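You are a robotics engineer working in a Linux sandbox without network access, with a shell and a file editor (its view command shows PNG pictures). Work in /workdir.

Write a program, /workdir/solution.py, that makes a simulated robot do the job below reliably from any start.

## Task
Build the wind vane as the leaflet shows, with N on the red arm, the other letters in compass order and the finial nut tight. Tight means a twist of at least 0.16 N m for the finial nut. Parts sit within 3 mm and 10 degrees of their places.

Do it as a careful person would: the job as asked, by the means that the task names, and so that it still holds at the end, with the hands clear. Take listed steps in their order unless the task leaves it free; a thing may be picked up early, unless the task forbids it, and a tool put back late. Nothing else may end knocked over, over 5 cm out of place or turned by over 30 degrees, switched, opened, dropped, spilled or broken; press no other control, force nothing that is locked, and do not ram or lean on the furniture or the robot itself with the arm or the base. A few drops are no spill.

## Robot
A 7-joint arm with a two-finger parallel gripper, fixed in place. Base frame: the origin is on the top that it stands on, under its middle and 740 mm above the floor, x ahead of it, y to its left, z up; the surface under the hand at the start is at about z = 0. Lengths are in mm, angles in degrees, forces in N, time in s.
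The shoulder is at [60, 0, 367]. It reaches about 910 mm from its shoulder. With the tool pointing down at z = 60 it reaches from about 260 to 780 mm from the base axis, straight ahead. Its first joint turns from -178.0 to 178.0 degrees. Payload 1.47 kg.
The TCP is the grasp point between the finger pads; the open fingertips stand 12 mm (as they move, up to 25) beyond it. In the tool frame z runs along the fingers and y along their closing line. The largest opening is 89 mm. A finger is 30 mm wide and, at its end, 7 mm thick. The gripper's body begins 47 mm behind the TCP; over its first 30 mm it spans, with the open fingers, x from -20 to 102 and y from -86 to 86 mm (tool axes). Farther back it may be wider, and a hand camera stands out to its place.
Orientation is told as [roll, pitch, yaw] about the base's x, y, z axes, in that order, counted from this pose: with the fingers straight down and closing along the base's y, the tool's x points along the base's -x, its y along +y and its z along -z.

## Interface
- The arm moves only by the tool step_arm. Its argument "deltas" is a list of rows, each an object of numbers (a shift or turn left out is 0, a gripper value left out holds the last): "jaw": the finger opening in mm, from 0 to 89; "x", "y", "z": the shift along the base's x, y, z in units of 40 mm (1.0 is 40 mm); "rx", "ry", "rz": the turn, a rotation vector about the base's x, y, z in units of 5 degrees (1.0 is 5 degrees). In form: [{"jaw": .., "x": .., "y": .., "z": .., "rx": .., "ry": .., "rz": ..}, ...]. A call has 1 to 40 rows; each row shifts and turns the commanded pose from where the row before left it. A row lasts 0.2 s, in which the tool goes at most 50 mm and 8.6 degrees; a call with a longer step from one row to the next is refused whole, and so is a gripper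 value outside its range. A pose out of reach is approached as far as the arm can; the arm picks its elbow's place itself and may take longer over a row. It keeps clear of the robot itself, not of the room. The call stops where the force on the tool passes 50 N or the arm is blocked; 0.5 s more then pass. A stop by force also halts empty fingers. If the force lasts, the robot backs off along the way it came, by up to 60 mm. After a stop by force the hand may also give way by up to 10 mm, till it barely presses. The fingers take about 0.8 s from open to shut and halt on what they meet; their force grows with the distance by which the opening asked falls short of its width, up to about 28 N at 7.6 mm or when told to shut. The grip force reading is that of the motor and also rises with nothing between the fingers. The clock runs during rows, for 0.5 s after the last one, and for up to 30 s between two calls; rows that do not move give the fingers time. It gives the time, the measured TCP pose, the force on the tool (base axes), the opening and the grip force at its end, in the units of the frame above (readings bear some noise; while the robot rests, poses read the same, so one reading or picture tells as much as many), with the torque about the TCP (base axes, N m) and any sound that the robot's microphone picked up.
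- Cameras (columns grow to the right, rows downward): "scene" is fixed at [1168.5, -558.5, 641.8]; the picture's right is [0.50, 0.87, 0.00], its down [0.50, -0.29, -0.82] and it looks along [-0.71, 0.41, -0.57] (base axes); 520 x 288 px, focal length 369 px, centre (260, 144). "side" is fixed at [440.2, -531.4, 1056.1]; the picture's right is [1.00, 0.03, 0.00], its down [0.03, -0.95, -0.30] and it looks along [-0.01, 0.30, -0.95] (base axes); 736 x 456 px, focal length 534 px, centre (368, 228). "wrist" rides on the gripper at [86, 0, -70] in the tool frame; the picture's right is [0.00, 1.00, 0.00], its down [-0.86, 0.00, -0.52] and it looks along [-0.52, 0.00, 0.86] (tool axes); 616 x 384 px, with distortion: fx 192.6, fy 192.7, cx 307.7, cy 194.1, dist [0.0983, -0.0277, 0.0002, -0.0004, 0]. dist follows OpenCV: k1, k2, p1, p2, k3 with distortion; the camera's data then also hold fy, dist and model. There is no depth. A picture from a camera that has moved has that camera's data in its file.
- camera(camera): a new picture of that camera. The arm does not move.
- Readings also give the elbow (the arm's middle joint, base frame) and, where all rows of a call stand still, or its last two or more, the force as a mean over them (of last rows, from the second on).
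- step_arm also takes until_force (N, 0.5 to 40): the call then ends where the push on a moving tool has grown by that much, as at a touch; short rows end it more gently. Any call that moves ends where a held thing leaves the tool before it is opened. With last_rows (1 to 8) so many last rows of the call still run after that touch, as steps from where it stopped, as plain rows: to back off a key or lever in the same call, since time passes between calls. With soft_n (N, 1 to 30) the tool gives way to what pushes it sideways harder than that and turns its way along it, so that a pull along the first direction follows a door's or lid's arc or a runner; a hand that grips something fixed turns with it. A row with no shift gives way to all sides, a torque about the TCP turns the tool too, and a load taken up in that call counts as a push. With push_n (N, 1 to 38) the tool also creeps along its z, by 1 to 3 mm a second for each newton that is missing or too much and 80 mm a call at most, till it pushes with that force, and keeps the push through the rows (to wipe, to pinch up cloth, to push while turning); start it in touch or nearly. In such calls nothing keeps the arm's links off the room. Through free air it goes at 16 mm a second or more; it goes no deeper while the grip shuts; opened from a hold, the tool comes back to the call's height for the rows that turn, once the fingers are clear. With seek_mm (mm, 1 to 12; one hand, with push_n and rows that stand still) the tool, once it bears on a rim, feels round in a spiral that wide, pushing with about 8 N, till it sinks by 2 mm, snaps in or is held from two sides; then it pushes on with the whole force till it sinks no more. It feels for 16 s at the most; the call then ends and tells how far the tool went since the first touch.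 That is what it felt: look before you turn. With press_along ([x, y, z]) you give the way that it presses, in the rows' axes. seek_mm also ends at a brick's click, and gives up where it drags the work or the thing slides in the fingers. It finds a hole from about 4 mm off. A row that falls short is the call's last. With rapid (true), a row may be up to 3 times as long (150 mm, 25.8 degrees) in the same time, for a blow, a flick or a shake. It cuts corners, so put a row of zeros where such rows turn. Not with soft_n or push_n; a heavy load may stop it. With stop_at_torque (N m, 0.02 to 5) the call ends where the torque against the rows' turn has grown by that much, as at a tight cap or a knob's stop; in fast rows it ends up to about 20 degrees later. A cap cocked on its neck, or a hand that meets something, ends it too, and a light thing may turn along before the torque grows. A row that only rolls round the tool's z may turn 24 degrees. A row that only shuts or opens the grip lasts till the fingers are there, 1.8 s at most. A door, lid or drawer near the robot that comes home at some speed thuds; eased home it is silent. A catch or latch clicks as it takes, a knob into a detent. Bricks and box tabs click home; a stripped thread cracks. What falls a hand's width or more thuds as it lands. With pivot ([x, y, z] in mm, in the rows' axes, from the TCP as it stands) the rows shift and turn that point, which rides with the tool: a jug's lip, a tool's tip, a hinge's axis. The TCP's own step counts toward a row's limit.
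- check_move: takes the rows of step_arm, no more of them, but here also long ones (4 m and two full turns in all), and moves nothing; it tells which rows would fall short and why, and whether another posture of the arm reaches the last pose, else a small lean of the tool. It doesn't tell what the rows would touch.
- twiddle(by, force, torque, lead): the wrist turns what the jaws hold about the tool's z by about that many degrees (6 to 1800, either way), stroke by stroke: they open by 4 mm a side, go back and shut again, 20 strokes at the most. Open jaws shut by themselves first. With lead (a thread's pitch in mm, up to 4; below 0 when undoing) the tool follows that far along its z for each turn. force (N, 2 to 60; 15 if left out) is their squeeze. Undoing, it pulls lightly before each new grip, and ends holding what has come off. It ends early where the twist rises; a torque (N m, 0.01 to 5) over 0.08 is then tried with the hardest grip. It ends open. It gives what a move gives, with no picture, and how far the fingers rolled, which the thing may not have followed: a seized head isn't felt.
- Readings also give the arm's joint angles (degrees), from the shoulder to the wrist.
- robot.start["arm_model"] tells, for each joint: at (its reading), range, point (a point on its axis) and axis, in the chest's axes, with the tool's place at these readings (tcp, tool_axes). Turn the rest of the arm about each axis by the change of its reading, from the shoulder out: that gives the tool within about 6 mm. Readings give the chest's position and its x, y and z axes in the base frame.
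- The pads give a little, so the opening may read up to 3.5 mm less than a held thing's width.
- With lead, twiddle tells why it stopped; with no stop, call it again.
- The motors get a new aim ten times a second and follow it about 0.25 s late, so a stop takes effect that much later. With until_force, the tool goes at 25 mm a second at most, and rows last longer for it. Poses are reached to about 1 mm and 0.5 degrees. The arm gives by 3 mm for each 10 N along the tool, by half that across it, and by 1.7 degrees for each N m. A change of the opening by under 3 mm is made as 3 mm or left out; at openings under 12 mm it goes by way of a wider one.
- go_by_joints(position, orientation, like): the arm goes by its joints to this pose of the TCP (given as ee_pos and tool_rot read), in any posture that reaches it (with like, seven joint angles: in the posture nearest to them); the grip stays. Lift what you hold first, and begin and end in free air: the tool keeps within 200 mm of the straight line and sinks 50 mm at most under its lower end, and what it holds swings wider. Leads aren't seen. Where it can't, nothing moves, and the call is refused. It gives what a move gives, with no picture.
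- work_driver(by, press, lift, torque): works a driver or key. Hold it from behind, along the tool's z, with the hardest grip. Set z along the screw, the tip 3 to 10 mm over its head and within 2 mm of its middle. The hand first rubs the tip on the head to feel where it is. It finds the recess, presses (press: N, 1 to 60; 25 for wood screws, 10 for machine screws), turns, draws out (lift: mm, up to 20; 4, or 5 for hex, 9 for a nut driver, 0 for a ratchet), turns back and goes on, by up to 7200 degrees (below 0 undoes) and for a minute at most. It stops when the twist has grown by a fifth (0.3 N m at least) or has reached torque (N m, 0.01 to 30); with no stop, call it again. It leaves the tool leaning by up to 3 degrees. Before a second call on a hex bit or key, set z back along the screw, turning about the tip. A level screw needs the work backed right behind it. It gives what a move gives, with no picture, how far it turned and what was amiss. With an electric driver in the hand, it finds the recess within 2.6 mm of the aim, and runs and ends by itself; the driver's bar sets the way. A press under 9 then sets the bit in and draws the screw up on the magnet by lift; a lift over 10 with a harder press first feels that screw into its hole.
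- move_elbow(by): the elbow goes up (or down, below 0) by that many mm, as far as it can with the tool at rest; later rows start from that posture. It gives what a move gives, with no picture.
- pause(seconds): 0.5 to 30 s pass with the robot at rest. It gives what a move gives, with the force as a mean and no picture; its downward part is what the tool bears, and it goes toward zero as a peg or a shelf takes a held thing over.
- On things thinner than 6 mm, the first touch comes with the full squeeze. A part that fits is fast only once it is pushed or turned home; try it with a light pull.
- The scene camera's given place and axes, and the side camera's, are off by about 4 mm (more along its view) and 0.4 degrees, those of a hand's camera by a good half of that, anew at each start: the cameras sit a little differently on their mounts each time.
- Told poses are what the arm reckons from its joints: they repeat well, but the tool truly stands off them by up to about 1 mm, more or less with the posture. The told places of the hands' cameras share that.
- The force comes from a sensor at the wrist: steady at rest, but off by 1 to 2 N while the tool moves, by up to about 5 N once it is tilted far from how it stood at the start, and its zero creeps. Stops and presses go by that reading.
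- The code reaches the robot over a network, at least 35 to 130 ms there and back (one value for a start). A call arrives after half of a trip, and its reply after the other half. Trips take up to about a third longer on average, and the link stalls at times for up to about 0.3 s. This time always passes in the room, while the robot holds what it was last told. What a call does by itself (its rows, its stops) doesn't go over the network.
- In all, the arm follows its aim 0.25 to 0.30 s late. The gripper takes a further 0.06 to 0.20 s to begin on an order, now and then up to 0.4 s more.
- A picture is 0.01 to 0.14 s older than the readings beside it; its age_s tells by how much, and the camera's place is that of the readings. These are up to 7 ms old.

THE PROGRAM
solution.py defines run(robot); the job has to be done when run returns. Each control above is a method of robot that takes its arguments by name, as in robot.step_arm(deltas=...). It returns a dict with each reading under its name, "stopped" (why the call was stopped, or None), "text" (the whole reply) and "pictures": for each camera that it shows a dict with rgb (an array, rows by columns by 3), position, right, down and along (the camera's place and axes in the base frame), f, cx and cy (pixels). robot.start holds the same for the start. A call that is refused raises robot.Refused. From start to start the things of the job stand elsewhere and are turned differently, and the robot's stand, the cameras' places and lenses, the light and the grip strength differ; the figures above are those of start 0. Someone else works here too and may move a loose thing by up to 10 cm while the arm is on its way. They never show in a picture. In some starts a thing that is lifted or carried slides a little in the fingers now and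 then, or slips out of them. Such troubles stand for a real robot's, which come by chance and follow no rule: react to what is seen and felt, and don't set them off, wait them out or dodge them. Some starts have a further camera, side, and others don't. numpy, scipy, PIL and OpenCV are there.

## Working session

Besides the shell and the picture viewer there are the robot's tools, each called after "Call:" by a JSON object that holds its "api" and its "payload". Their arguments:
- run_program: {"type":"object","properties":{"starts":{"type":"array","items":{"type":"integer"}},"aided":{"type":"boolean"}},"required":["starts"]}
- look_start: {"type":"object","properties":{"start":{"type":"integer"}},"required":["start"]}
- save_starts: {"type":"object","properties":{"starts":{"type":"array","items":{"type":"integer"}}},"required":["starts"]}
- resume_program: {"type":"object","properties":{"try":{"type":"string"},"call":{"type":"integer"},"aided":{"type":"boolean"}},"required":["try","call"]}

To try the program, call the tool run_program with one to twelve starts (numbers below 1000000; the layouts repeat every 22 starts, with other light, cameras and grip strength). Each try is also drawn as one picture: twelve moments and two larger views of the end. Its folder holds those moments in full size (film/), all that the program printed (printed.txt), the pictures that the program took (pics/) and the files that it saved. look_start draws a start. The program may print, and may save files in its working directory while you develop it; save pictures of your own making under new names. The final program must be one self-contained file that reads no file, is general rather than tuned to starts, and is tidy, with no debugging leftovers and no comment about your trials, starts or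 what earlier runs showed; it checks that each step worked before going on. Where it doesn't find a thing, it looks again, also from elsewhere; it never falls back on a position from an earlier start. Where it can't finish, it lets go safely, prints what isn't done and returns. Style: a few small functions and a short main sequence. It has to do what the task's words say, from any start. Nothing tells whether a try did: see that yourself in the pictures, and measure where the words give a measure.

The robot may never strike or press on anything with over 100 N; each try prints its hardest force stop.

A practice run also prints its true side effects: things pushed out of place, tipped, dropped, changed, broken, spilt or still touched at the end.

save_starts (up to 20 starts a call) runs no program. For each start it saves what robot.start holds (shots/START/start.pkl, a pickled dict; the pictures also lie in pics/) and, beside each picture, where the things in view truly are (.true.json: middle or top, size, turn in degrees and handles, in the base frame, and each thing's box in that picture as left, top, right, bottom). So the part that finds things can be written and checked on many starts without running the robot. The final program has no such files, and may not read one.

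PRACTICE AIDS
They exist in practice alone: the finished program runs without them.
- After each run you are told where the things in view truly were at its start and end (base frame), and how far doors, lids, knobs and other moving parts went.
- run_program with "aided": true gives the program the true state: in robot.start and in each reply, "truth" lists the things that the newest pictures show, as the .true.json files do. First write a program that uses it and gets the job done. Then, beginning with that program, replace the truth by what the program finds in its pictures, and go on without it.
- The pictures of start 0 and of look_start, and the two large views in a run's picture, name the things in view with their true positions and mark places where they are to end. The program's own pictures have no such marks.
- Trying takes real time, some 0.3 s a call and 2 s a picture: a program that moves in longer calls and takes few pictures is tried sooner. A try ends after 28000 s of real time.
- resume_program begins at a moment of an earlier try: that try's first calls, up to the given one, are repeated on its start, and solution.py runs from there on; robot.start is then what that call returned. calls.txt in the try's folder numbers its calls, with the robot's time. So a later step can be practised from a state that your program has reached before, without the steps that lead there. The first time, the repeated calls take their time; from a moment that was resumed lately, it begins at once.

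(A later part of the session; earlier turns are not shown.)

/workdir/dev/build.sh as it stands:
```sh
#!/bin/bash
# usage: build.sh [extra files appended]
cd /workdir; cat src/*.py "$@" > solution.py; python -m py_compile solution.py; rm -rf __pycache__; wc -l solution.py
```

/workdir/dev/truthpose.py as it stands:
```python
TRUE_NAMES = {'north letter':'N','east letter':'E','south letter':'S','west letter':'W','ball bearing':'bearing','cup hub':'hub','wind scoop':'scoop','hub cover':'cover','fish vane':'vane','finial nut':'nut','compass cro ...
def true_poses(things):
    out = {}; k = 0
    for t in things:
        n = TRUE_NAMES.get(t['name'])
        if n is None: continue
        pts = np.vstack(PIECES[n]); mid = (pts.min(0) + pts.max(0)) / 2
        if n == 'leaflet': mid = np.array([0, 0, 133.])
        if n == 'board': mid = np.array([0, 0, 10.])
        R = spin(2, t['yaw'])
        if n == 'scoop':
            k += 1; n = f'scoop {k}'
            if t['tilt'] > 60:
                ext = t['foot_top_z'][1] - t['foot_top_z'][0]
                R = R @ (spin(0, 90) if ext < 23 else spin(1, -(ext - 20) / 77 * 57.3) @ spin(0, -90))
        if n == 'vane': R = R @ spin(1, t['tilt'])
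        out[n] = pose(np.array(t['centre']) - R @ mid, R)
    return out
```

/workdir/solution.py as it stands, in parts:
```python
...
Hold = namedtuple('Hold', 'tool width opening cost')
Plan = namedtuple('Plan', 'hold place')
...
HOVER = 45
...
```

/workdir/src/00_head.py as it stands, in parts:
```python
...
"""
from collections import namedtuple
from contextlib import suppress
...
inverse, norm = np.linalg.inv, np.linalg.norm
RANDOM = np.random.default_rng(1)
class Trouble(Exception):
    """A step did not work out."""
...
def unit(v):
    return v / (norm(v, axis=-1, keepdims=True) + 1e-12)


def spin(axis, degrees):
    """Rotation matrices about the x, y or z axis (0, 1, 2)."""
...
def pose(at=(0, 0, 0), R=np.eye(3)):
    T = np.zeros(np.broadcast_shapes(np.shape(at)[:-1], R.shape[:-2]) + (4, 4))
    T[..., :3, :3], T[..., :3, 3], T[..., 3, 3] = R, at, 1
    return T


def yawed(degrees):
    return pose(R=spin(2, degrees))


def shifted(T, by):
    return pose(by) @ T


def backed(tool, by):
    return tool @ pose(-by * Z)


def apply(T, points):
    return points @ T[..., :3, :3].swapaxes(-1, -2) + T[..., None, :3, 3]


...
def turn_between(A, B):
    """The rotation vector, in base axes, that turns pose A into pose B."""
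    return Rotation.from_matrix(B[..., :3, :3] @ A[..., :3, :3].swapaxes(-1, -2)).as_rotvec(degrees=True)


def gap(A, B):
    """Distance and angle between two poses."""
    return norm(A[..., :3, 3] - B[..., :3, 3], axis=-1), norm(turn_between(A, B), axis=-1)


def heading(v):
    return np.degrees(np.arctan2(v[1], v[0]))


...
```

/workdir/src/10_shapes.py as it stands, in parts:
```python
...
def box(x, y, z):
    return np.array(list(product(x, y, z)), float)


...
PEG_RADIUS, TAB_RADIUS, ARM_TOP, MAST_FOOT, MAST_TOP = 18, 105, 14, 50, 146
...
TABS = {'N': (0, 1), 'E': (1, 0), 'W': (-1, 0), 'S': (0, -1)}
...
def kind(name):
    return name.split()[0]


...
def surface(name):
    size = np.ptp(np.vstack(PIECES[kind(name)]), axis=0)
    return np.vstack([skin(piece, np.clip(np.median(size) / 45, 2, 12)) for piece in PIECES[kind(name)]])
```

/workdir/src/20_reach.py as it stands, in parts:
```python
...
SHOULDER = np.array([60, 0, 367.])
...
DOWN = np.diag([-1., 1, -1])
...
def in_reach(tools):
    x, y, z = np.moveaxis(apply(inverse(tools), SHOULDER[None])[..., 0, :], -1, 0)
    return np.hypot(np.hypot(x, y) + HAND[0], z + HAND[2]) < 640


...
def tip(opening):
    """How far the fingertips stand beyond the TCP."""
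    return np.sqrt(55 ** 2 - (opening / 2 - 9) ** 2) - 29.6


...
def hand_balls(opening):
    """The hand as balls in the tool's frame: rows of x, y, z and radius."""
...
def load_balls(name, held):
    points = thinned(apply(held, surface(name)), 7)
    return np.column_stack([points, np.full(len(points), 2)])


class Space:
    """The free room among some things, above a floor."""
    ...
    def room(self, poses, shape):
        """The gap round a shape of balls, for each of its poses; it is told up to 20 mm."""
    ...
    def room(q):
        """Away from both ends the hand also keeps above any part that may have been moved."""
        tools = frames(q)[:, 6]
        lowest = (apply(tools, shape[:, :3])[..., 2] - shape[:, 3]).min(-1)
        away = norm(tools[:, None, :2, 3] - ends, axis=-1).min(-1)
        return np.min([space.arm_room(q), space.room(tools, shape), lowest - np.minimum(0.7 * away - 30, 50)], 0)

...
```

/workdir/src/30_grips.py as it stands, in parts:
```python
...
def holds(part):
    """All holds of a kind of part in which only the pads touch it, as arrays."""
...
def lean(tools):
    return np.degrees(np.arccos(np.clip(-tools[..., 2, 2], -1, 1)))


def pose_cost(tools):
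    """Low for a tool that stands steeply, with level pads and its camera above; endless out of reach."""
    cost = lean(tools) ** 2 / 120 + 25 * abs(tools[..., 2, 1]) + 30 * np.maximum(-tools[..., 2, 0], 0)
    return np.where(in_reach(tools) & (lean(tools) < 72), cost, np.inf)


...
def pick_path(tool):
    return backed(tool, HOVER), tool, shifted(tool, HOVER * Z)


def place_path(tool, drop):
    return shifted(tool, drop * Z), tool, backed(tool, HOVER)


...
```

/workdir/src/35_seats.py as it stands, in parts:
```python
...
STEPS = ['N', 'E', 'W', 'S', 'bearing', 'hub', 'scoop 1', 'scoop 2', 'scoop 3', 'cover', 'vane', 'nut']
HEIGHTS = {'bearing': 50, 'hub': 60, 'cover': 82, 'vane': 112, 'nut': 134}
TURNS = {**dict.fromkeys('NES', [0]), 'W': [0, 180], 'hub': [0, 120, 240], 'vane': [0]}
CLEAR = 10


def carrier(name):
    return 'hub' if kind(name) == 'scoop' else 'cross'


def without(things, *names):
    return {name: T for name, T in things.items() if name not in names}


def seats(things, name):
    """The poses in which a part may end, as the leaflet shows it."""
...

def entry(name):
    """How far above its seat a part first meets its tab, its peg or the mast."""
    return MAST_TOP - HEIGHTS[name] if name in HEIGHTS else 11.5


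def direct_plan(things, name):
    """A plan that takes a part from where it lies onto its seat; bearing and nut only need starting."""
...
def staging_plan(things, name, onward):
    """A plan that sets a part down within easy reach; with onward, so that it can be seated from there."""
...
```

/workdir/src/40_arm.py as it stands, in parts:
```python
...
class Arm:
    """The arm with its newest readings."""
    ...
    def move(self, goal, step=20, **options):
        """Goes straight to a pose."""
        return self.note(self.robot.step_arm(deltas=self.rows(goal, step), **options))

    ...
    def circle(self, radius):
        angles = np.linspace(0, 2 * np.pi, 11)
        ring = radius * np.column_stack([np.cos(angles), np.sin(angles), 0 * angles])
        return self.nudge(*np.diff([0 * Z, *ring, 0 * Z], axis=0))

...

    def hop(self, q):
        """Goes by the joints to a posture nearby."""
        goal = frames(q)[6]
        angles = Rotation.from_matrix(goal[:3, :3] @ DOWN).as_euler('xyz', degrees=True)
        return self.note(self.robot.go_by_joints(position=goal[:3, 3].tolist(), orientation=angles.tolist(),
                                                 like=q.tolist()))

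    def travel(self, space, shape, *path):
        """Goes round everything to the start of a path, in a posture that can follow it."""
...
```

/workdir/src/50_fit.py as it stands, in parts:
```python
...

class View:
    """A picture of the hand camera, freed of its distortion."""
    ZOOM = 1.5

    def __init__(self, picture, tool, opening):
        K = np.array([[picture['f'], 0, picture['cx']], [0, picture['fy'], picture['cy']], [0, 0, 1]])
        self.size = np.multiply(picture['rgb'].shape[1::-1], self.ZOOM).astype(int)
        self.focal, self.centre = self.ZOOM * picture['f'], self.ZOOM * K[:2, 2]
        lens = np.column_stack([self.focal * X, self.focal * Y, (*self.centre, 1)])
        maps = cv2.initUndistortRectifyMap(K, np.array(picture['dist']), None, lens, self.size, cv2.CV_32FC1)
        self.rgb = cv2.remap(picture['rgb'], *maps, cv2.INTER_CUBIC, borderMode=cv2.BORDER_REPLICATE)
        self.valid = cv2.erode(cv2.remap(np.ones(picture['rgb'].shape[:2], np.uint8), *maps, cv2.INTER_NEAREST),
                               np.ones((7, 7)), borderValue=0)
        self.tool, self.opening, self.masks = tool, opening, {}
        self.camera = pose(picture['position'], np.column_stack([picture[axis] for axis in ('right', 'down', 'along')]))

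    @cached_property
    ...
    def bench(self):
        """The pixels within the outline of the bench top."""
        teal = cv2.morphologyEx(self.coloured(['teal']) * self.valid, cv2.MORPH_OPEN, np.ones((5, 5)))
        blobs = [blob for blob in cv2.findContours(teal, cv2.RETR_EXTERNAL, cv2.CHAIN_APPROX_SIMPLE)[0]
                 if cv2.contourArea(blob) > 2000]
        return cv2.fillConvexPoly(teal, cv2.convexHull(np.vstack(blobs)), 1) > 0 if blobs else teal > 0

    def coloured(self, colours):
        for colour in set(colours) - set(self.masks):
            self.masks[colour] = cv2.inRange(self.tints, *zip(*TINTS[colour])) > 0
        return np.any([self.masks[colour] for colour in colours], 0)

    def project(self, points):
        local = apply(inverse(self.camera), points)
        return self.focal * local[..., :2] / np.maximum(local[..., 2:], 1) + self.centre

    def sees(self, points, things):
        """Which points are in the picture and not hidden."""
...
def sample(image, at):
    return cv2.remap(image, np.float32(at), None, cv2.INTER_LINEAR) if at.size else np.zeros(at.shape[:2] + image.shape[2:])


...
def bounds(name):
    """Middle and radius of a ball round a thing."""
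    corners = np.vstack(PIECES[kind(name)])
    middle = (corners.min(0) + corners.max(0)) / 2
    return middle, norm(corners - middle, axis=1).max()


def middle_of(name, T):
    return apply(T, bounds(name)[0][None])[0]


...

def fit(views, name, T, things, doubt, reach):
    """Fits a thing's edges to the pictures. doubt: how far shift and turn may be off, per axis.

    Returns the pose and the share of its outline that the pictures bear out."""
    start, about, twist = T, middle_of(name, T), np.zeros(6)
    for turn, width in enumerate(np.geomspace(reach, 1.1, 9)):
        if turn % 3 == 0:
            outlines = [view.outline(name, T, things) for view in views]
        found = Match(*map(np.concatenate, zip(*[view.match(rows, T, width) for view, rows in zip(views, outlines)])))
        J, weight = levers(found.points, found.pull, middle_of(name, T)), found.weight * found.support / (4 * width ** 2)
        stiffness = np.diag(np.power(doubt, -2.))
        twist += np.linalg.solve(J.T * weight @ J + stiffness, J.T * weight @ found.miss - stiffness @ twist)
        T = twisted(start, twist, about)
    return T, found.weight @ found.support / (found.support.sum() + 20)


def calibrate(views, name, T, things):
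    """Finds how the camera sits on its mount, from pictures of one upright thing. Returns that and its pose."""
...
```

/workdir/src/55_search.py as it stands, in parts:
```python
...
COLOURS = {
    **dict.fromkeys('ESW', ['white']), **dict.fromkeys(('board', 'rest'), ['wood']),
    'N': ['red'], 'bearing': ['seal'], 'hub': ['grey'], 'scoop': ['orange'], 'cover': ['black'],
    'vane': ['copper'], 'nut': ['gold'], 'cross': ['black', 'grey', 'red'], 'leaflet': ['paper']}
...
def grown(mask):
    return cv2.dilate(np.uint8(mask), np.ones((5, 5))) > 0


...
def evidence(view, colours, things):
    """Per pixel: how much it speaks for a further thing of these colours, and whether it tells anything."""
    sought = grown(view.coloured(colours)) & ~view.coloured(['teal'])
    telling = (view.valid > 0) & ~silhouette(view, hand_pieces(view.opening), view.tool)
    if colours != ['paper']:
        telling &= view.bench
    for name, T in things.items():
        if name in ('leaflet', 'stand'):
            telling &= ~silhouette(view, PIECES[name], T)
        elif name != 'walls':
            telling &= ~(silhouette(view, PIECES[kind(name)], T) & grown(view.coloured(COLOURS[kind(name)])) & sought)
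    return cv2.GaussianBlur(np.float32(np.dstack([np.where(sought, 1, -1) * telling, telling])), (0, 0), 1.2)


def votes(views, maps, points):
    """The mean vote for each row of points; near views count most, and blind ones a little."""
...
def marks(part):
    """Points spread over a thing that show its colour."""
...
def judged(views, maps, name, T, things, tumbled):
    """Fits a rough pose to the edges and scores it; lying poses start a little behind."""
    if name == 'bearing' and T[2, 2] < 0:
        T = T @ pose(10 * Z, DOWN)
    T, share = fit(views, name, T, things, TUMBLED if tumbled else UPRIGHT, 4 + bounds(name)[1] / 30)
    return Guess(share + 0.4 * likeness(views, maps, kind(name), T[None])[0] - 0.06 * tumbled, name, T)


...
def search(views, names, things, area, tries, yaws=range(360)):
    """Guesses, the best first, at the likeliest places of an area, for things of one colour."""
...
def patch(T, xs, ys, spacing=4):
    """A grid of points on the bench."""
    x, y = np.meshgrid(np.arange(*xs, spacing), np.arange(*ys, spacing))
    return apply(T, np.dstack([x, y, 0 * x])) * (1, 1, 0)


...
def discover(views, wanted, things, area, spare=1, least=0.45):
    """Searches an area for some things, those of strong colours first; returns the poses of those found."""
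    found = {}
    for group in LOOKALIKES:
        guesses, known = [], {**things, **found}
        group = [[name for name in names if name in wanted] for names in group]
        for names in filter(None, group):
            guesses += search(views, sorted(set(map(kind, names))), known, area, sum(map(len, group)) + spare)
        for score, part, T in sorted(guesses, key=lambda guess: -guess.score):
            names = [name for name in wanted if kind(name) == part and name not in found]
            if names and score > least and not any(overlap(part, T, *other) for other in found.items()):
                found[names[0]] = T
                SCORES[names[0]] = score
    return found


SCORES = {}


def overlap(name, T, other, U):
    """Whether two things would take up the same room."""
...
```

```bash
cd /workdir && python - <<'E'
import re
p='src/50_fit.py'; s=open(p).read()
s=s.replace('''        self.camera = pose(picture['position'], np.column_stack([picture[axis] for axis in ('right', 'down', 'along')]))
''','''        self.camera = camera_pose(picture)
''')
s=s.replace('''class View:''','''def camera_pose(picture):
    return pose(picture['position'], np.column_stack([picture[axis] for axis in ('right', 'down', 'along')]))


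class View:''')
s=s.replace('''def fit(views, name, T, things, doubt, reach):
    """Fits a thing's edges to the pictures. doubt: how far shift and turn may be off, per axis.

    Returns the pose and the share of its outline that the pictures bear out."""
    start, about, twist = T, middle_of(name, T), np.zeros(6)
''','''def fit(views, name, T, things, doubt, reach, axes=np.eye(3)):
    """Fits a thing's edges to the pictures. doubt: how far shift and turn may be off, for each of the axes.

    Returns the pose and the share of its outline that the pictures bear out."""
    start, about, twist = T, middle_of(name, T), np.zeros(6)
    scale = np.kron(np.eye(2), axes) / doubt
    stiffness = scale @ scale.T
''')
s=s.replace('''        stiffness = np.diag(np.power(doubt, -2.))
        twist += np.linalg.solve(J.T''','''        twist += np.linalg.solve(J.T''')
open(p,'w').write(s)
p='src/55_search.py'; s=open(p).read()
s=s.replace('''                SCORES[names[0]] = score
''','').replace('''SCORES = {}


''','')
s=s.replace("elif name != 'walls':","elif kind(name) != 'walls':")
open(p,'w').write(s)
E
cat > src/45_viewpoints.py <<'E'


def viewpoints(space, arm, mount, target, way, distance):
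    """Tool poses from which the hand camera sees a target from about that way and distance, the best first."""
    count = 3000
    ways = unit(unit(way) + RANDOM.normal(0, 0.9, (count, 3)) * RANDOM.random((count, 1)))
    farther = 1 + 0.9 * RANDOM.random(count) ** 2
    right = unit(np.cross(ways, RANDOM.normal(size=(count, 3))))
    axes = np.stack([right, np.cross(right, ways), -ways], -1) @ spin(0, RANDOM.uniform(-22, -4, count))
    eyes = target + ways * distance * farther[:, None]
    tools = pose(eyes, axes) @ inverse(mount)
    cost = np.degrees(np.arccos(ways @ unit(way))) + 70 * (farther - 1) + lean(tools) ** 2 / 150
    cost += 0.06 * gap(tools, arm.tool)[1]
    rows = np.flatnonzero(in_reach(tools) & (ways[:, 2] > 0.3))
    rows = rows[np.argsort(cost[rows])[:600]]
    rows = rows[space.room(tools[rows], hand_balls(round(arm.opening))) > 15]
    sight = np.linspace(eyes[rows], target + 50 * ways[rows], 16)
    rows = rows[space.tree.query(sight, distance_upper_bound=8)[0].min(0) > 7]
    found = []
    for i in rows:
        q, awkward = space.ways(tools[i])
        if len(q):
            found.append((cost[i] + 0.08 * (norm(q - arm.joints, axis=1) + awkward).min(), i))
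        if len(found) == 6:
            break
    return [tools[i] for _, i in sorted(found)]
E
cat > src/60_scene.py <<'E'


# ---------------------------------------------------------------- keeping track of the bench

ABOVE_ALL, ABOVE_PARTS, ABOVE_BENCH = 285, 110, 40
SHIFTED, NEARLY = (3, 3, 0.7, 0.1, 0.1, 2), (1.5, 1.5, 0.7, 1, 1, 3)
BORNE_OUT = 0.42


class Scene:
    """Where the things are, as the hand camera has seen them."""

    def __init__(self, arm):
        self.arm, self.things, self.seated, self.last_seen = arm, {'stand': pose()}, [], {}
        self.mount, self.error = inverse(arm.tool) @ camera_pose(arm.reply['pictures']['wrist']), pose()

    def put(self, name, T):
        """Notes where a thing is; what is seated on it goes along."""
        for other in self.seated:
            if carrier(other) == name:
                self.put(other, T @ inverse(self.things[name]) @ self.things[other])
        self.things[name] = T

    def lose(self, name, near):
        self.things.pop(name, None)
        self.last_seen[name] = near * (1, 1, 0)
        if name in self.seated:
            self.seated.remove(name)

    def loose(self):
        return [name for name in STEPS if name not in self.seated]

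    def missing(self):
        return [name for name in ('board', 'rest', *STEPS) if name not in self.things]

    def picture(self):
        view = View(self.arm.robot.camera(camera='wrist')['pictures']['wrist'], self.arm.tool, self.arm.opening)
        view.camera = view.camera @ self.error
        return view

    def look(self, targets, ways, distance, floor):
        """Pictures of some targets, each from its way, as far as the arm can get there."""
        space, views = Space(self.things, floor), []
        for target, way in zip(*np.broadcast_arrays(targets, ways)):
            for tool in viewpoints(space, self.arm, self.mount, target, way, distance)[:3]:
                with suppress(Trouble):
                    self.arm.travel(space, hand_balls(round(self.arm.opening)), tool)
                    views.append(self.picture())
                    break
        if not views:
            raise Trouble('the camera cannot get there')
        return views

    def look_round(self, target, distance, sides=(-100, 0, 100), floor=ABOVE_BENCH):
        return self.look(target, spin(2, heading(-target) + np.array(sides)) @ (0.8 * X + Z), distance, floor)

    def look_over_bench(self):
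        spots = [(x, y, 0) for y in (130, -120) for x in np.sign(y) * np.array([330, 110, -110, -330])]
        ways = [Z - 0.25 * np.sign(y) * Y for _, y, _ in spots]
        cross = self.things['cross']
        return self.look(apply(cross, np.array(spots)), ways @ cross[:3, :3].T, 250, ABOVE_PARTS)

    def refit(self, views, name, doubt, reach=4):
        """Fits a thing to new pictures, and tells whether they bear it out."""
        T, share = fit(views, name, self.things[name], without(self.things, name), doubt, reach)
        if share > BORNE_OUT:
            self.put(name, T)
        return share > BORNE_OUT

    def find_cross(self):
        """Looks down from high up, ever wider, till the cross is seen. Its red arm gives its y axis."""
        views = []
        for sides in ((-50, 0, 50), (25, -25), (-95, 95)):
            ways = spin(2, sides) @ X
            views += self.look(SHOULDER * X + 380 * ways, Z - 0.15 * ways, 400, ABOVE_ALL)
            found = search(views, ['cross'], {'stand': pose()}, patch(pose(), (0, 800), (-600, 600), 6), 2)
            if found and found[0].score > 0.5:
                turned = found[0].pose @ yawed([0, 90, 180, 270])
                arms = apply(turned, box((-9, 0, 9), range(50, 120, 5), [ARM_TOP]))
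                self.put('cross', turned[votes(views, [evidence(view, ['red'], {}) for view in views], arms).argmax()])
                return views
        raise Trouble('the cross is not to be seen')

    def survey(self):
        """Finds the cross, the leaflet and the parts, and learns how the camera sits on the hand."""
        self.arm.move(shifted(self.arm.tool, max(ABOVE_ALL + 60 - self.arm.tool[2, 3], 0) * Z))
        self.arm.jaws(0)
        self.things.update({f'walls {turn}': yawed(turn) @ pose(450 * X) for turn in (-45, 0, 45)})
        views = self.find_cross()
        cross = self.things['cross']
        self.things = {'stand': pose(), 'cross': cross, 'walls': cross}
        views += self.look(apply(cross, box((-120, 120), [300], [80])), cross[:3, :3] @ (Z - 0.6 * Y), 380, ABOVE_ALL)
        for found in search(views, ['leaflet'], self.things, patch(cross, (-400, 400), (150, 480), 8), 1,
                            heading(cross[:3, 0]) + np.arange(-45, 45))[:1]:
            self.put('leaflet', found.pose)
        views += self.look_over_bench()
        views += self.look_round(cross[:3, 3] + 40 * Z, 220, (-135, -45, 45, 135), ABOVE_PARTS)
        self.error, self.things['cross'] = calibrate(views, 'cross', cross, self.things)
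        self.things.update(discover(views, self.missing(), self.things, patch(cross, *BENCH)))

    def forget_moved(self, views):
        """Drops the things in whose place the pictures show the bare bench."""
        for name in [name for name in STEPS if name in self.things]:
            points, bare = apply(self.things[name], marks(kind(name))), []
            for view in views:
                mask = view.coloured(['teal', 'wood']) & ~grown(view.coloured(COLOURS[kind(name)]))
                seen = points[view.sees(points, self.things)]
                bare += list(sample(np.float32(mask), view.project(seen)[None])[0])
            if len(bare) > 25 and np.mean(bare) > 0.6:
                self.lose(name, points.mean(0))

    def find_again(self, name):
        """Searches for a part round the place where it was last, and then all over the bench."""
        if name in self.last_seen:
            near = self.last_seen.pop(name)
            views = self.look_round(near, 260, floor=ABOVE_PARTS)
            self.forget_moved(views)
            wanted = [other for other in self.missing() if other in STEPS]
            self.things.update(discover(views, wanted, self.things, patch(pose(near), (-220, 220), (-220, 220))))
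        if name not in self.things:
            views = self.look_over_bench()
            self.forget_moved(views)
            self.things.update(discover(views, self.missing(), self.things, patch(self.things['cross'], *BENCH), 3))
        if name not in self.things:
            raise Trouble('it is not to be seen')

    def inspect(self, name):
        """Looks closely at a loose part, to learn just how it lies and whether its neighbours have moved."""
        if name not in self.things:
            self.find_again(name)
        T, (middle, radius) = self.things[name], bounds(name)
        middle, others = middle_of(name, T), without(self.things, name)
        views = self.look_round(middle, 150 + radius / 3)
        kin = {kind(other) for other in self.loose() if COLOURS[kind(other)] == COLOURS[kind(name)]}
        maps = [evidence(view, COLOURS[kind(name)], others) for view in views]
        guesses = search(views, sorted(kin), others, patch(pose(middle), *[(-radius - 10, radius + 10)] * 2, 3), 1)
        guesses += [judged(views, maps, kind(name), T, others, T[2, 2] < 0.99)]
        score, part, T = max(guesses, key=lambda found: found.score)
        self.lose(name, middle)
        if score < 0.55:
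            raise Trouble('it is not where it was')
        if part != kind(name):
            self.things.update({name: self.things[part]} if part in self.things else {}, **{part: T})
            raise Trouble(f'that was {part}')
        self.put(name, T)
        self.forget_moved(views)
        for other in set(self.last_seen) & set(self.missing()):
            with suppress(Trouble):
                self.find_again(other)

    def confirm(self, name, seat):
        """Looks whether a part has come to sit on its seat."""
        self.things[name] = seat
        self.seated.append(name)
        views = self.look_round(middle_of(name, seat), 170, (-55, 55))
        self.refit(views, 'cross', SHIFTED, 6)
        if 'hub' in self.seated:
            self.refit(views, 'hub', (0.5, 0.5, 0.5, 0.3, 0.3, 8), 5)
        if not self.refit(views, name, (2, 2, 3, 3, 3, 5), 5) or not sits(self.things, name):
            self.lose(name, seat[:3, 3])
            raise Trouble('it does not sit on its seat')
E
cat > src/70_steps.py <<'E'


# ---------------------------------------------------------------- handling the parts

def pick(scene, name, hold):
    """Takes a part off the bench."""
    arm = scene.arm
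    arm.jaws(hold.opening)
    arm.travel(Space(scene.things), hand_balls(hold.opening), *pick_path(scene.things[name] @ hold.aim))
    if not scene.refit([scene.picture()], name, NEARLY):
        raise Trouble('it is not where it was')
    above, tool, lifted = pick_path(scene.things[name] @ hold.aim)
    if arm.move(backed(tool, 25), 10, until_force=6) or arm.move(tool, 5, until_force=6):
        arm.move(above)
        raise Trouble('the hand met something')
    arm.jaws(0)
    if not arm.holds(hold):
        arm.jaws(hold.opening)
        arm.move(above)
        raise Trouble('the jaws missed it')
    del scene.things[name]
    arm.move(lifted, 10)


def carry(scene, name, plan, drop):
    """Brings the held part above its place. Returns a picture from there and its pose in the tool's frame."""
    arm, held = scene.arm, inverse(plan.hold.tool)
    if not arm.holds(plan.hold):
        raise Trouble('it slipped out')
    arm.travel(Space(scene.things), np.vstack([hand_balls(plan.hold.width), load_balls(name, held)]),
               *place_path(plan.place @ plan.hold.tool, drop))


def seen_in_hand(scene, view, name, hold):
    """The pose of the held part in the tool's frame; it may have slid or swung between the pads."""
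    tool, fits = scene.arm.tool, []
    for sag, swing in ((0, 0), (4, 0), (0, 12), (0, -12), (8, 0), (0, 25), (0, -25)):
        if max([share for _, share in fits], default=0) < 0.6:
            start = shifted(tool, -sag * Z) @ pose(18 * Z, spin(1, swing)) @ pose(-18 * Z) @ inverse(hold.tool)
            fits.append(fit([view], name, start, scene.things, (2, 0.5, 2, 1, 3, 1), 6, tool[:3, :3]))
    T, share = max(fits, key=lambda found: found[1])
    return inverse(tool) @ T if share > BORNE_OUT else inverse(hold.tool)


def lower(arm, goal, rims, slack=2.5):
    """Feels the tool down to a goal, slowly at the rims (heights above it). Where the part catches, it circles."""
    arm.nudge()
    zero, radius = arm.force, 0.4
    for _ in range(80):
        miss, force = (goal - arm.tool)[:3, 3], arm.force - zero
        left, caught = -miss[2], force[2] > 2.5
        if left < (slack if caught else 0.3):
            return True
        if arm.opening < 2 or radius > 3.3:
            break
        if caught:
            radius += 0.5
            arm.circle(radius)
            if left - (arm.tool - goal)[2, 3] > 0.5:
                radius = 0.4
        else:
            step = np.clip(min(left - rim - 2 for rim in (*rims, 0) if left > rim - 2.5), 1, 8)
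            aside = 0.7 * miss[:2] if left > max(rims) + 0.5 else 0.15 * force[:2]
            arm.nudge(*[np.r_[aside, -step] / 2] * 2)
    return False


def press(arm, goal, most, zero, steer=0.5):
    """Pushes the tool down to a goal with at most that force, giving way sideways."""
    step = 0.8
    for _ in range(80):
        miss, force = (goal - arm.tool)[:3, 3], arm.force - zero
        if miss[2] > -0.2 or force[2] > most:
            break
        arm.nudge(*[np.r_[0.15 * force[:2] + steer * miss[:2], -step] / 2] * 2)
        left = (arm.tool - goal)[2, 3]
        step = np.clip(min(1.5 * (-miss[2] - left), left - 3), 0.9, 4)


def release(scene, name, hold, T):
    scene.arm.jaws(hold.opening)
    scene.things[name] = T
    scene.arm.move(backed(scene.arm.tool, HOVER), 10, until_force=8)


def set_down(scene, name, plan):
    """Lays the held part on the bench."""
    carry(scene, name, plan, 2 * CLEAR)
    held = seen_in_hand(scene, scene.picture(), name, plan.hold)
    tool = plan.place @ plan.hold.tool
    sag = apply(plan.place, surface(name))[:, 2].min() - apply(tool @ held, surface(name))[:, 2].min()
    lower(scene.arm, shifted(tool, sag * Z), [0], CLEAR)
    release(scene, name, plan.hold, scene.arm.tool @ held)


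def line_up(scene, name, plan, above):
    """Looks at the held part and its seat in one picture. Returns the place and the part's pose in the hand."""
    on_carrier = inverse(scene.things[carrier(name)]) @ plan.place
    view = scene.picture()
    held = seen_in_hand(scene, view, name, plan.hold)
    scene.things[name] = scene.arm.tool @ held
    scene.refit([view], 'cross', SHIFTED)
    if carrier(name) == 'hub':
        scene.refit([view], 'hub', (0.7, 0.7, 0.5, 0.3, 0.3, 5))
    del scene.things[name]
    place = scene.things[carrier(name)] @ on_carrier
    if Space(scene.things).room(place @ inverse(held), hand_balls(plan.hold.width)) < -1:
        raise Trouble('it has slid too far in the hand')
    scene.arm.move(shifted(place @ inverse(held), (above + 4) * Z), 4)
    return place, held


def slide_on(scene, name, plan):
    """Slides the held part onto its tab, its peg or the mast, and lets go."""
    arm, above = scene.arm, entry(name)
    carry(scene, name, plan, above + CLEAR)
    for _ in range(2):
        place, held = line_up(scene, name, plan, above)
        if lower(arm, place @ inverse(held), [above, above - THREAD] if name in HEIGHTS else [above]):
            release(scene, name, plan.hold, place)
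            return scene.confirm(name, place)
        arm.move(shifted(arm.tool, (above + CLEAR - (arm.tool @ held - place)[2, 3]) * Z), 4)
        plan = plan._replace(place=place)
    raise Trouble('it does not go on')


def fork(mast, yaw, tilt, height):
    """The tool's pose with its fingers on both sides of the mast and their lowest corners at a height."""
    R = spin(2, yaw) @ DOWN @ spin(1, tilt)
    return pose((*mast[:2], height + 3.5) - R @ (-12.5 * np.sign(R[2, 0]) * (tilt != 0), 0, tip(FORK) - 3.5), R)


def fork_path(scene):
    """Tool poses for pushing the bearing down: flat as far as the mast's tip allows, and tilted for the rest."""
    space, mast, foot = Space(without(scene.things, 'bearing')), scene.things['cross'][:3, 3], MAST_FOOT + 10
    paths = [[fork(mast, yaw, *stage) for stage in ((0, MAST_TOP + 22), (0, foot + 20), (0, foot + 25),
                                                    (tilt, foot + 25), (tilt, foot - 2))]
             for yaw in range(0, 360, 20) for tilt in (40, -40)]
    paths = [path for path in paths if space.room(np.array(path), hand_balls(FORK)).min() > 1]
    costs = [min(space.ways(*path)[1], default=np.inf) + 0.1 * gap(path[0], scene.arm.tool)[1] + pose_cost(path[-1])
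             for path in paths]
    if min(costs, default=np.inf) == np.inf:
        raise Trouble('no room to press it down')
    return paths[np.argmin(costs)]


def press_bearing(scene):
    """Pushes the bearing down the mast with the fingertips."""
    arm, path = scene.arm, fork_path(scene)
    arm.jaws(FORK)
    arm.travel(Space(scene.things), hand_balls(FORK), *path)
    for start, goal in (path[:2], path[3:]):
        arm.move(start, 10)
        arm.nudge()
        press(arm, goal, 41, arm.force)
        left = (arm.tool - goal)[2, 3]
        arm.nudge(*[3 * Z] * 5)
        if left > 5:
            break
    arm.jaws(30)
    arm.move(backed(arm.tool, HOVER), 10, until_force=8)


def fit_bearing(scene, name, plan):
    """Starts the tight bearing on the mast, and then presses it home."""
    arm = scene.arm
    carry(scene, name, plan, 3 + CLEAR)
    place, held = line_up(scene, name, plan, 3)
    arm.nudge()
    zero, goal = arm.force, shifted(place @ inverse(held), -2 * Z)
    for radius in (1, 1.7, 2.4):
        press(arm, goal, 3.5, zero, 0.5 * (radius == 1))
        arm.circle(radius)
    press(arm, goal, 14, zero, 0)
    release(scene, name, plan.hold, place)
    press_bearing(scene)
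    scene.confirm(name, seats(scene.things, name)[0])


def screw_on_nut(scene, name, plan):
    """Sets the nut on the thread and turns it tight."""
    arm = scene.arm
    carry(scene, name, plan, 3 + CLEAR)
    place, held = line_up(scene, name, plan, 3)
    lower(arm, place @ inverse(held), [3], 1)
    for _ in range(5):
        stop = arm.note(arm.robot.twiddle(by=1080, force=15, torque=NUT_TORQUE, lead=2))
        if stop and 'torque asked for' in stop:
            break
    else:
        raise Trouble('it does not get tight')
    release(scene, name, plan.hold, seats(scene.things, name)[0])
    scene.confirm(name, scene.things[name])
E
cat > src/90_run.py <<'E'


# ---------------------------------------------------------------- the job

def handle(scene, name, plan, finish):
    """Picks a part and has finish bring it to its place. Where that fails, the part is put back or searched for."""
    arm, lying = scene.arm, scene.things[name]
    pick(scene, name, plan.hold)
    try:
        finish(scene, name, plan)
    except Trouble:
        if name not in scene.things and arm.holds(plan.hold):
            set_down(scene, name, Plan(plan.hold, lying @ plan.hold.aim @ inverse(plan.hold.tool)))
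        elif name not in scene.things:
            scene.lose(name, arm.tool[:3, 3])
        raise


def advance(scene, name):
    """Seats a part, or else makes that easier: by clearing its seat, laying it anew or moving a neighbour."""
    scene.inspect(name)
    others = [other for other in scene.loose() if other != name and other in scene.things]
    blockers = [other for other in others if distance(scene.things[other], other, seats(scene.things, name)[0], name) < 6]
    if not blockers and (plan := direct_plan(scene.things, name)):
        return handle(scene, name, plan, {'bearing': fit_bearing, 'nut': screw_on_nut}.get(name, slide_on))
    others.sort(key=lambda other: distance(scene.things[other], other, scene.things[name], name))
    for mover, onward in [(other, False) for other in blockers] or [(name, True), (name, False), (others[:1], False)]:
        if mover != name:
            scene.inspect(mover)
        if plan := staging_plan(scene.things, mover, onward):
            return handle(scene, mover, plan, set_down)
    raise Trouble('the hand cannot get at it')


def run(robot):
    scene, tries = Scene(Arm(robot)), Counter()
    scene.survey()
    while scene.loose():
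        name = scene.loose()[0]
        tries[name] += 1
        if tries[name] > 8:
            break
        try:
            advance(scene, name)
        except Trouble as trouble:
            print(f'{name}: {trouble}')
    print('Not done: ' + ', '.join(scene.loose()) if scene.loose() else 'The wind vane is built.')
E
python - <<'E'
p='/workdir/src/00_head.py'; s=open(p).read()
s=s.replace("from collections import namedtuple","from collections import Counter, namedtuple"); open(p,'w').write(s)
p='/workdir/src/35_seats.py'; s=open(p).read()
s=s.replace("CLEAR = 10\n","CLEAR, THREAD, FORK, NUT_TORQUE = 10, 12, 13, 0.22\nBENCH = (-500, 540), (-240, 390)\n")
s=s.replace('''def entry(name):''','''def sits(things, name):
    """Whether a part stands on its seat; the hub and what it carries may have turned about the mast."""
    T = inverse(things['cross']) @ things[name]
    if name in TABS:
        return np.less(gap(things[name], seats(things, name)), [[2.5], [8]]).all(0).any()
    place = (PEG_RADIUS, HEIGHTS['hub'] + 8) if carrier(name) == 'hub' else (0, HEIGHTS[name])
    return norm(np.subtract((norm(T[:2, 3]), T[2, 3]), place)) < 2.5 and T[2, 2] > np.cos(np.radians(9))


def distance(T, name, U, other):
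    return cKDTree(apply(T, surface(name))).query(apply(U, surface(other)))[0].min()


def entry(name):''')
open(p,'w').write(s)
p='/workdir/src/40_arm.py'; s=open(p).read()
s=s.replace('''    def hop(self, q):''','''    def holds(self, hold):
        return abs(self.opening - hold.width) < min(4, hold.width / 2)

    def hop(self, q):''')
open(p,'w').write(s)
E
cat > dev/wrap.py <<'E'


# ======================== dev logging ========================
import pickle, time, functools, traceback, sys
LOG = open('log.txt', 'w')
np.set_printoptions(precision=1, suppress=True, linewidth=220)
DEV = dict(depth=0, truth={}, arm=None, scene=None, pics=0, states=[])
def log(*a): print('%5.0f %s' % (DEV['arm'].reply['clock'] if DEV['arm'] else 0, ' ' * DEV['depth']), *a, file=LOG, flush=True)
def brief(a):
    if isinstance(a, (str, int, float, bool)) or a is None: return str(a)
    if isinstance(a, Plan): return 'Plan(%s lean %.0f at %s up %s)' % (brief(a.hold), lean(a.place @ a.hold.tool), a.place[:3, 3], a.place[2, :3])
    if isinstance(a, Hold): return 'Hold(w%.0f c%.0f skew%.0f)' % (a.width, a.cost, gap(a.aim, a.tool)[1])
    if isinstance(a, np.bool_): return str(a)
    if isinstance(a, list) and a and isinstance(a[0], View): return 'views%s' % [v.n for v in a]
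    if isinstance(a, list) and a and isinstance(a[0], Guess): return ' '.join('%s %.2f %s' % (g.name, g.score, against(g.name, g.pose)) for g in a[:3])
    return ''
def against(name, T):
    th = true_poses(DEV['truth'].values())
    ks = [k for k in th if kind(k) == kind(name)]
    if not ks: return '?'
    k = min(ks, key=lambda k: norm(middle_of(k, th[k]) - middle_of(k, T)))
    d = middle_of(k, T) - middle_of(k, th[k]); a = turn_between(th[k], T)
    if kind(k) in ('bearing', 'cover', 'nut'): a = np.degrees(np.arccos(T[2, 2].clip(-1, 1)))
    elif kind(k) == 'hub': a = np.array([np.degrees(np.arccos(T[2, 2].clip(-1, 1))), (heading(T[:3, 0]) - heading(th[k][:3, 0]) + 60) % 120 - 60])
    return 'err%s%s' % (d, np.round(a))
def traced(owner, name, quiet=False):
    f = getattr(owner, name) if not isinstance(owner, dict) else owner[name]
    @functools.wraps(f)
    def g(*a, **k):
        if not quiet: log(name, *filter(None, map(brief, a)))
        DEV['depth'] += 1; t = time.process_time()
        try: r = f(*a, **k)
        except Trouble as e:
            DEV['depth'] -= 1; log('!!', name, e); raise
        DEV['depth'] -= 1; t = time.process_time() - t
        if brief(r) not in ('', 'None') or name.endswith('plan') or t > 15 and quiet: log('->', name, brief(r), '%.0fs' % t)
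        return r
    if isinstance(owner, dict): owner[name] = g
    else: setattr(owner, name, g)
for _n in 'advance pick carry set_down slide_on fit_bearing screw_on_nut press_bearing direct_plan staging_plan release lower press'.split(): traced(globals(), _n)
for _n in ('search', 'route'): traced(globals(), _n, True)
for _n in 'survey find_again inspect confirm lose'.split(): traced(Scene, _n)
traced(Scene, 'look', True); traced(Arm, 'travel', True)
_note, _init, _fit, _discover, _advance, _run, _nudge, _line_up, _jaws, _seen = Arm.note, Scene.__init__, fit, discover, advance, run, Arm.nudge, line_up, Arm.jaws, seen_in_hand
def note(self, reply):
    r = _note(self, reply); DEV['arm'] = self
    if r: log('STOP', r[:150], self.tool[:3, 3], self.force)
    return r
Arm.note = note
def nudge(self, *shifts):
    r = _nudge(self, *shifts); log('.', 'circle %.1f' % norm(shifts[0]) if len(shifts) > 8 else np.sum(shifts, 0), self.tool[:3, 3], 'F', self.force, self.opening); return r
Arm.nudge = nudge
def jaws(self, o):
    r = _jaws(self, o)
    if o == 0: log('shut', self.opening, 'F', self.force, 'lean %.0f' % lean(self.tool))
    return r
Arm.jaws = jaws
def take_truth(reply):
    new = reply.get('truth') or []
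    for t in new:
        key = t['name']
        if key == 'wind scoop':
            old = [k for k, u in DEV['truth'].items() if u['name'] == key]
            near = [k for k in old if norm(np.subtract(DEV['truth'][k]['centre'], t['centre'])) < 12]
            key = near[0] if near else 'scoop%d' % len(old)
        DEV['truth'][key] = t
def picture(self):
    reply = self.arm.robot.camera(camera='wrist'); take_truth(reply)
    view = View(reply['pictures']['wrist'], self.arm.tool, self.arm.opening)
    view.camera = view.camera @ self.error
    DEV['pics'] += 1; view.n = DEV['pics']
    DEV['states'].append(dict(n=view.n, clock=reply['clock'], position=reply['pictures']['wrist']['position'], tool=self.arm.tool, joints=self.arm.joints, opening=self.arm.opening, error=self.error,
                              things=dict(self.things), seated=list(self.seated), truth=reply.get('truth')))
    return view
Scene.picture = picture
def fit(views, name, T, things, doubt, reach, *a):
    U, share = _fit(views, name, T, things, doubt, reach, *a)
    if sys._getframe(1).f_code.co_name != 'judged':
        log('fit', name, [v.n for v in views], 'share %.2f' % share, 'moved', middle_of(name, U) - middle_of(name, T), turn_between(T, U), against(name, U))
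    return U, share
def discover(*a, **k):
    found = _discover(*a, **k); log('discovered', *['%s %s |' % (n, against(n, T)) for n, T in found.items()]); return found
def advance(scene, name):
    DEV['scene'] = scene
    DEV['states'].append(dict(n=None, clock=scene.arm.reply['clock'], name=name, joints=scene.arm.joints, error=scene.error, things=dict(scene.things), seated=list(scene.seated), last_seen=dict(scene.last_seen), mount=scene.mount))
    try: return _advance(scene, name)
    finally: pickle.dump(DEV['states'], open('states.pkl', 'wb'))
def run(robot):
    t = time.process_time()
    try: _run(robot)
    except Exception: log(traceback.format_exc()); print(traceback.format_exc()[-400:])
    pickle.dump(DEV['states'], open('states.pkl', 'wb'))
    log('END cpu %.0f' % (time.process_time() - t))
E
dev/build.sh dev/truthpose.py dev/wrap.py
```

```text
1571 solution.py
```

```bash
cd /workdir && python - <<'E'
p='src/90_run.py'; s=open(p).read()
s=s.replace("""    for mover, onward in [(other, False) for other in blockers] or [(name, True), (name, False), (others[:1], False)]:
""","""    moves = [(other, False) for other in blockers] or [(name, True), *[(other, False) for other in (name, *others[:1])]]
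    for mover, onward in moves:
""")
open(p,'w').write(s)
E
dev/build.sh dev/truthpose.py dev/wrap.py
```

```text
1572 solution.py
```

Call:
{"api": "run_program", "payload": {"starts": [0,12,18,5], "aided": true}}

```text
start 0: the program ran to its end; ended at 8 s after 5 calls; force stops 0; side effects: none; picture: runs/024_start0/film.png
truly, at the start (base frame, mm): north letter middle [248.0, -95.0, 27.0], turned -136.0 degrees; east letter middle [208.0, -215.0, 27.0], turned 151.0 degrees; south letter middle [294.0, -231.0, 27.0], turned 45.0 degrees; west letter middle [290.0, 54.0, 27.0], turned 64.0 degrees; ball bearing middle [88.0, -290.0, 5.0], turned -33.0 degrees; cup hub middle [249.0, -26.0, 11.0], turned -86.0 degrees; wind scoop middle [561.0, -293.0, 9.0], turned 103.0 degrees; wind scoop middle [703.0, -302.0, 25.0], turned 78.0 degrees; wind scoop middle [765.0, 49.0, 9.0], turned -12.0 degrees; hub cover middle [643.0, 15.0, 15.0], turned -147.0 degrees; fish vane middle [380.0, -289.0, 32.0], turned 172.0 degrees; finial nut middle [779.0, -233.0, 14.0], turned 165.0 degrees; compass cross middle [450.0, -115.0, 73.0], turned 0.0 degrees; leaflet middle [355.0, 225.0, 133.0], turned 9.0 degrees; cup board middle [655.0, -204.0, 10.0], turned -4.0 degrees; vane rest middle [441.0, -286.0, 12.0], turned -7.0 degrees
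truly, at the end (base frame, mm): north letter middle [248.0, -95.0, 27.0], turned -136.0 degrees; east letter middle [208.0, -215.0, 27.0], turned 151.0 degrees; south letter middle [294.0, -231.0, 27.0], turned 45.0 degrees; west letter middle [290.0, 54.0, 27.0], turned 64.0 degrees; ball bearing middle [88.0, -290.0, 5.0], turned -33.0 degrees; cup hub middle [249.0, -26.0, 11.0], turned -86.0 degrees; wind scoop middle [561.0, -293.0, 9.0], turned 103.0 degrees; wind scoop middle [703.0, -302.0, 25.0], turned 78.0 degrees; wind scoop middle [765.0, 49.0, 9.0], turned -12.0 degrees; hub cover middle [643.0, 15.0, 15.0], turned -147.0 degrees; fish vane middle [380.0, -289.0, 32.0], turned 172.0 degrees; finial nut middle [779.0, -233.0, 14.0], turned 165.0 degrees; vane rest middle [441.0, -286.0, 12.0], turned -7.0 degrees; compass cross middle [450.0, -115.0, 73.0], turned 0.0 degrees
107, in look
    views.append(self.picture())
                 ~~~~~~~~~~~~^^
  File "solution.py", line 1551, in picture
    DEV['states'].append(dict(n=view.n, clock=reply['clock'], position=reply['pictures']['wrist']['position'], tool=self.arm.tool, joints=self.arm.joints, opening=self.arm.opening, error=self.error,
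                                              ~~~~~^^^^^^^^^
KeyError: 'clock'

start 12: the program ran to its end; ended at 7 s after 5 calls; force stops 0; side effects: none; picture: runs/024_start12/film.png
truly, at the start (base frame, mm): north letter middle [753.0, -241.0, 27.0], turned -87.0 degrees; east letter middle [492.0, 80.0, 27.0], turned 176.0 degrees; south letter middle [743.0, -135.0, 27.0], turned -66.0 degrees; west letter middle [751.0, -86.0, 27.0], turned -22.0 degrees; ball bearing middle [619.0, -313.0, 5.0], turned 109.0 degrees; cup hub middle [876.0, -157.0, 11.0], turned 147.0 degrees; wind scoop middle [200.0, -231.0, 9.0], turned -43.0 degrees; wind scoop middle [366.0, -93.0, 9.0], turned 90.0 degrees; wind scoop middle [305.0, -72.0, 21.0], turned -83.0 degrees; hub cover middle [222.0, -393.0, 15.0], turned 132.0 degrees; fish vane middle [778.0, 52.0, 20.0], turned 8.0 degrees; finial nut middle [377.0, 10.0, 14.0], turned 68.0 degrees; vane rest middle [550.0, 35.0, 12.0], turned 180.0 degrees; compass cross middle [550.0, -135.0, 73.0], turned -180.0 degrees; cup board middle [295.0, -128.0, 10.0], turned -179.0 degrees
truly, at the end (base frame, mm): north letter middle [753.0, -241.0, 27.0], turned -87.0 degrees; east letter middle [492.0, 80.0, 27.0], turned 176.0 degrees; south letter middle [743.0, -135.0, 27.0], turned -66.0 degrees; west letter middle [751.0, -86.0, 27.0], turned -22.0 degrees; ball bearing middle [619.0, -313.0, 5.0], turned 109.0 degrees; cup hub middle [876.0, -157.0, 11.0], turned 147.0 degrees; wind scoop middle [200.0, -231.0, 9.0], turned -43.0 degrees; wind scoop middle [366.0, -93.0, 9.0], turned 90.0 degrees; wind scoop middle [305.0, -72.0, 21.0], turned -83.0 degrees; hub cover middle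 [222.0, -393.0, 15.0], turned 132.0 degrees; fish vane middle [778.0, 52.0, 20.0], turned 8.0 degrees; finial nut middle [377.0, 10.0, 14.0], turned 68.0 degrees; cup board middle [295.0, -128.0, 10.0], turned -179.0 degrees; leaflet middle [573.0, -466.0, 133.0], turned 174.0 degrees; compass cross middle [550.0, -135.0, 73.0], turned -180.0 degrees
107, in look
    views.append(self.picture())
                 ~~~~~~~~~~~~^^
  File "solution.py", line 1551, in picture
    DEV['states'].append(dict(n=view.n, clock=reply['clock'], position=reply['pictures']['wrist']['position'], tool=self.arm.tool, joints=self.arm.joints, opening=self.arm.opening, error=self.error,
                                              ~~~~~^^^^^^^^^
KeyError: 'clock'

start 18: the program ran to its end; ended at 7 s after 5 calls; force stops 0; side effects: none; picture: runs/024_start18/film.png
truly, at the start (base frame, mm): north letter middle [362.0, 22.0, 27.0], turned 89.0 degrees; east letter middle [207.0, 128.0, 27.0], turned 124.0 degrees; south letter middle [440.0, -70.0, 27.0], turned -104.0 degrees; west letter middle [564.0, 18.0, 27.0], turned -120.0 degrees; ball bearing middle [267.0, -152.0, 5.0], turned 5.0 degrees; cup hub middle [241.0, 63.0, 11.0], turned 21.0 degrees; wind scoop middle [684.0, 211.0, 9.0], turned -44.0 degrees; wind scoop middle [745.0, 296.0, 9.0], turned 27.0 degrees; wind scoop middle [570.0, 280.0, 9.0], turned 141.0 degrees; hub cover middle [721.0, 449.0, 15.0], turned 108.0 degrees; fish vane middle [556.0, 82.0, 32.0], turned 45.0 degrees; finial nut middle [451.0, 533.0, 14.0], turned -152.0 degrees; vane rest middle [555.0, 81.0, 12.0], turned 45.0 degrees; compass cross middle [435.0, 202.0, 73.0], turned 45.0 degrees; cup board middle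 [573.0, 373.0, 10.0], turned 55.0 degrees
truly, at the end (base frame, mm): north letter middle [362.0, 22.0, 27.0], turned 89.0 degrees; east letter middle [207.0, 128.0, 27.0], turned 124.0 degrees; south letter middle [440.0, -70.0, 27.0], turned -104.0 degrees; west letter middle [564.0, 18.0, 27.0], turned -120.0 degrees; ball bearing middle [267.0, -152.0, 5.0], turned 5.0 degrees; cup hub middle [241.0, 63.0, 11.0], turned 21.0 degrees; wind scoop middle [684.0, 211.0, 9.0], turned -44.0 degrees; wind scoop middle [745.0, 296.0, 9.0], turned 27.0 degrees; wind scoop middle [570.0, 280.0, 9.0], turned 141.0 degrees; hub cover middle [721.0, 449.0, 15.0], turned 108.0 degrees; fish vane middle [556.0, 82.0, 32.0], turned 45.0 degrees; finial nut middle [451.0, 533.0, 14.0], turned -152.0 degrees
107, in look
    views.append(self.picture())
                 ~~~~~~~~~~~~^^
  File "solution.py", line 1551, in picture
    DEV['states'].append(dict(n=view.n, clock=reply['clock'], position=reply['pictures']['wrist']['position'], tool=self.arm.tool, joints=self.arm.joints, opening=self.arm.opening, error=self.error,
                                              ~~~~~^^^^^^^^^
KeyError: 'clock'

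start 5: the program ran to its end; ended at 5 s after 4 calls; force stops 0; side effects: none; picture: runs/024_start5/film.png
truly, at the start (base frame, mm): north letter middle [25.0, -222.0, 27.0], turned -62.0 degrees; east letter middle [83.0, -278.0, 27.0], turned 91.0 degrees; south letter middle [120.0, -173.0, 27.0], turned 109.0 degrees; west letter middle [95.0, -327.0, 27.0], turned -10.0 degrees; ball bearing middle [261.0, -62.0, 5.0], turned 100.0 degrees; cup hub middle [113.0, -393.0, 11.0], turned 10.0 degrees; wind scoop middle [660.0, -101.0, 9.0], turned -60.0 degrees; wind scoop middle [592.0, -268.0, 21.0], turned 80.0 degrees; wind scoop middle [632.0, -396.0, 9.0], turned -44.0 degrees; hub cover middle [752.0, -44.0, 15.0], turned 125.0 degrees; fish vane middle [320.0, -379.0, 32.0], turned -175.0 degrees; finial nut middle [509.0, -295.0, 14.0], turned -148.0 degrees; vane rest middle [356.0, -381.0, 12.0], turned -3.0 degrees; compass cross middle [350.0, -215.0, 73.0], turned 0.0 degrees
truly, at the end (base frame, mm): north letter middle [25.0, -222.0, 27.0], turned -62.0 degrees; east letter middle [83.0, -278.0, 27.0], turned 91.0 degrees; south letter middle [120.0, -173.0, 27.0], turned 109.0 degrees; west letter middle [95.0, -327.0, 27.0], turned -10.0 degrees; ball bearing middle [261.0, -62.0, 5.0], turned 100.0 degrees; cup hub middle [113.0, -393.0, 11.0], turned 10.0 degrees; wind scoop middle [660.0, -101.0, 9.0], turned -60.0 degrees; wind scoop middle [592.0, -268.0, 21.0], turned 80.0 degrees; wind scoop middle [632.0, -396.0, 9.0], turned -44.0 degrees; hub cover middle [752.0, -44.0, 15.0], turned 125.0 degrees; fish vane middle [320.0, -379.0, 32.0], turned -175.0 degrees; finial nut middle [509.0, -295.0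, 14.0], turned -148.0 degrees; compass cross middle [350.0, -215.0, 73.0], turned 0.0 degrees; vane rest middle [356.0, -381.0, 12.0], turned -3.0 degrees; leaflet middle [373.0, 139.0, 133.0], turned -2.0 degrees; cup board middle [614.0, -277.0, 10.0], turned -5.0 degrees
107, in look
    views.append(self.picture())
                 ~~~~~~~~~~~~^^
  File "solution.py", line 1551, in picture
    DEV['states'].append(dict(n=view.n, clock=reply['clock'], position=reply['pictures']['wrist']['position'], tool=self.arm.tool, joints=self.arm.joints, opening=self.arm.opening, error=self.error,
                                              ~~~~~^^^^^^^^^
KeyError: 'clock'
```

```bash
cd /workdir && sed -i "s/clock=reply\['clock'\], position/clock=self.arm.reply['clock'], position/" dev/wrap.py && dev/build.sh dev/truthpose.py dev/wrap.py
```

```text
1572 solution.py
```

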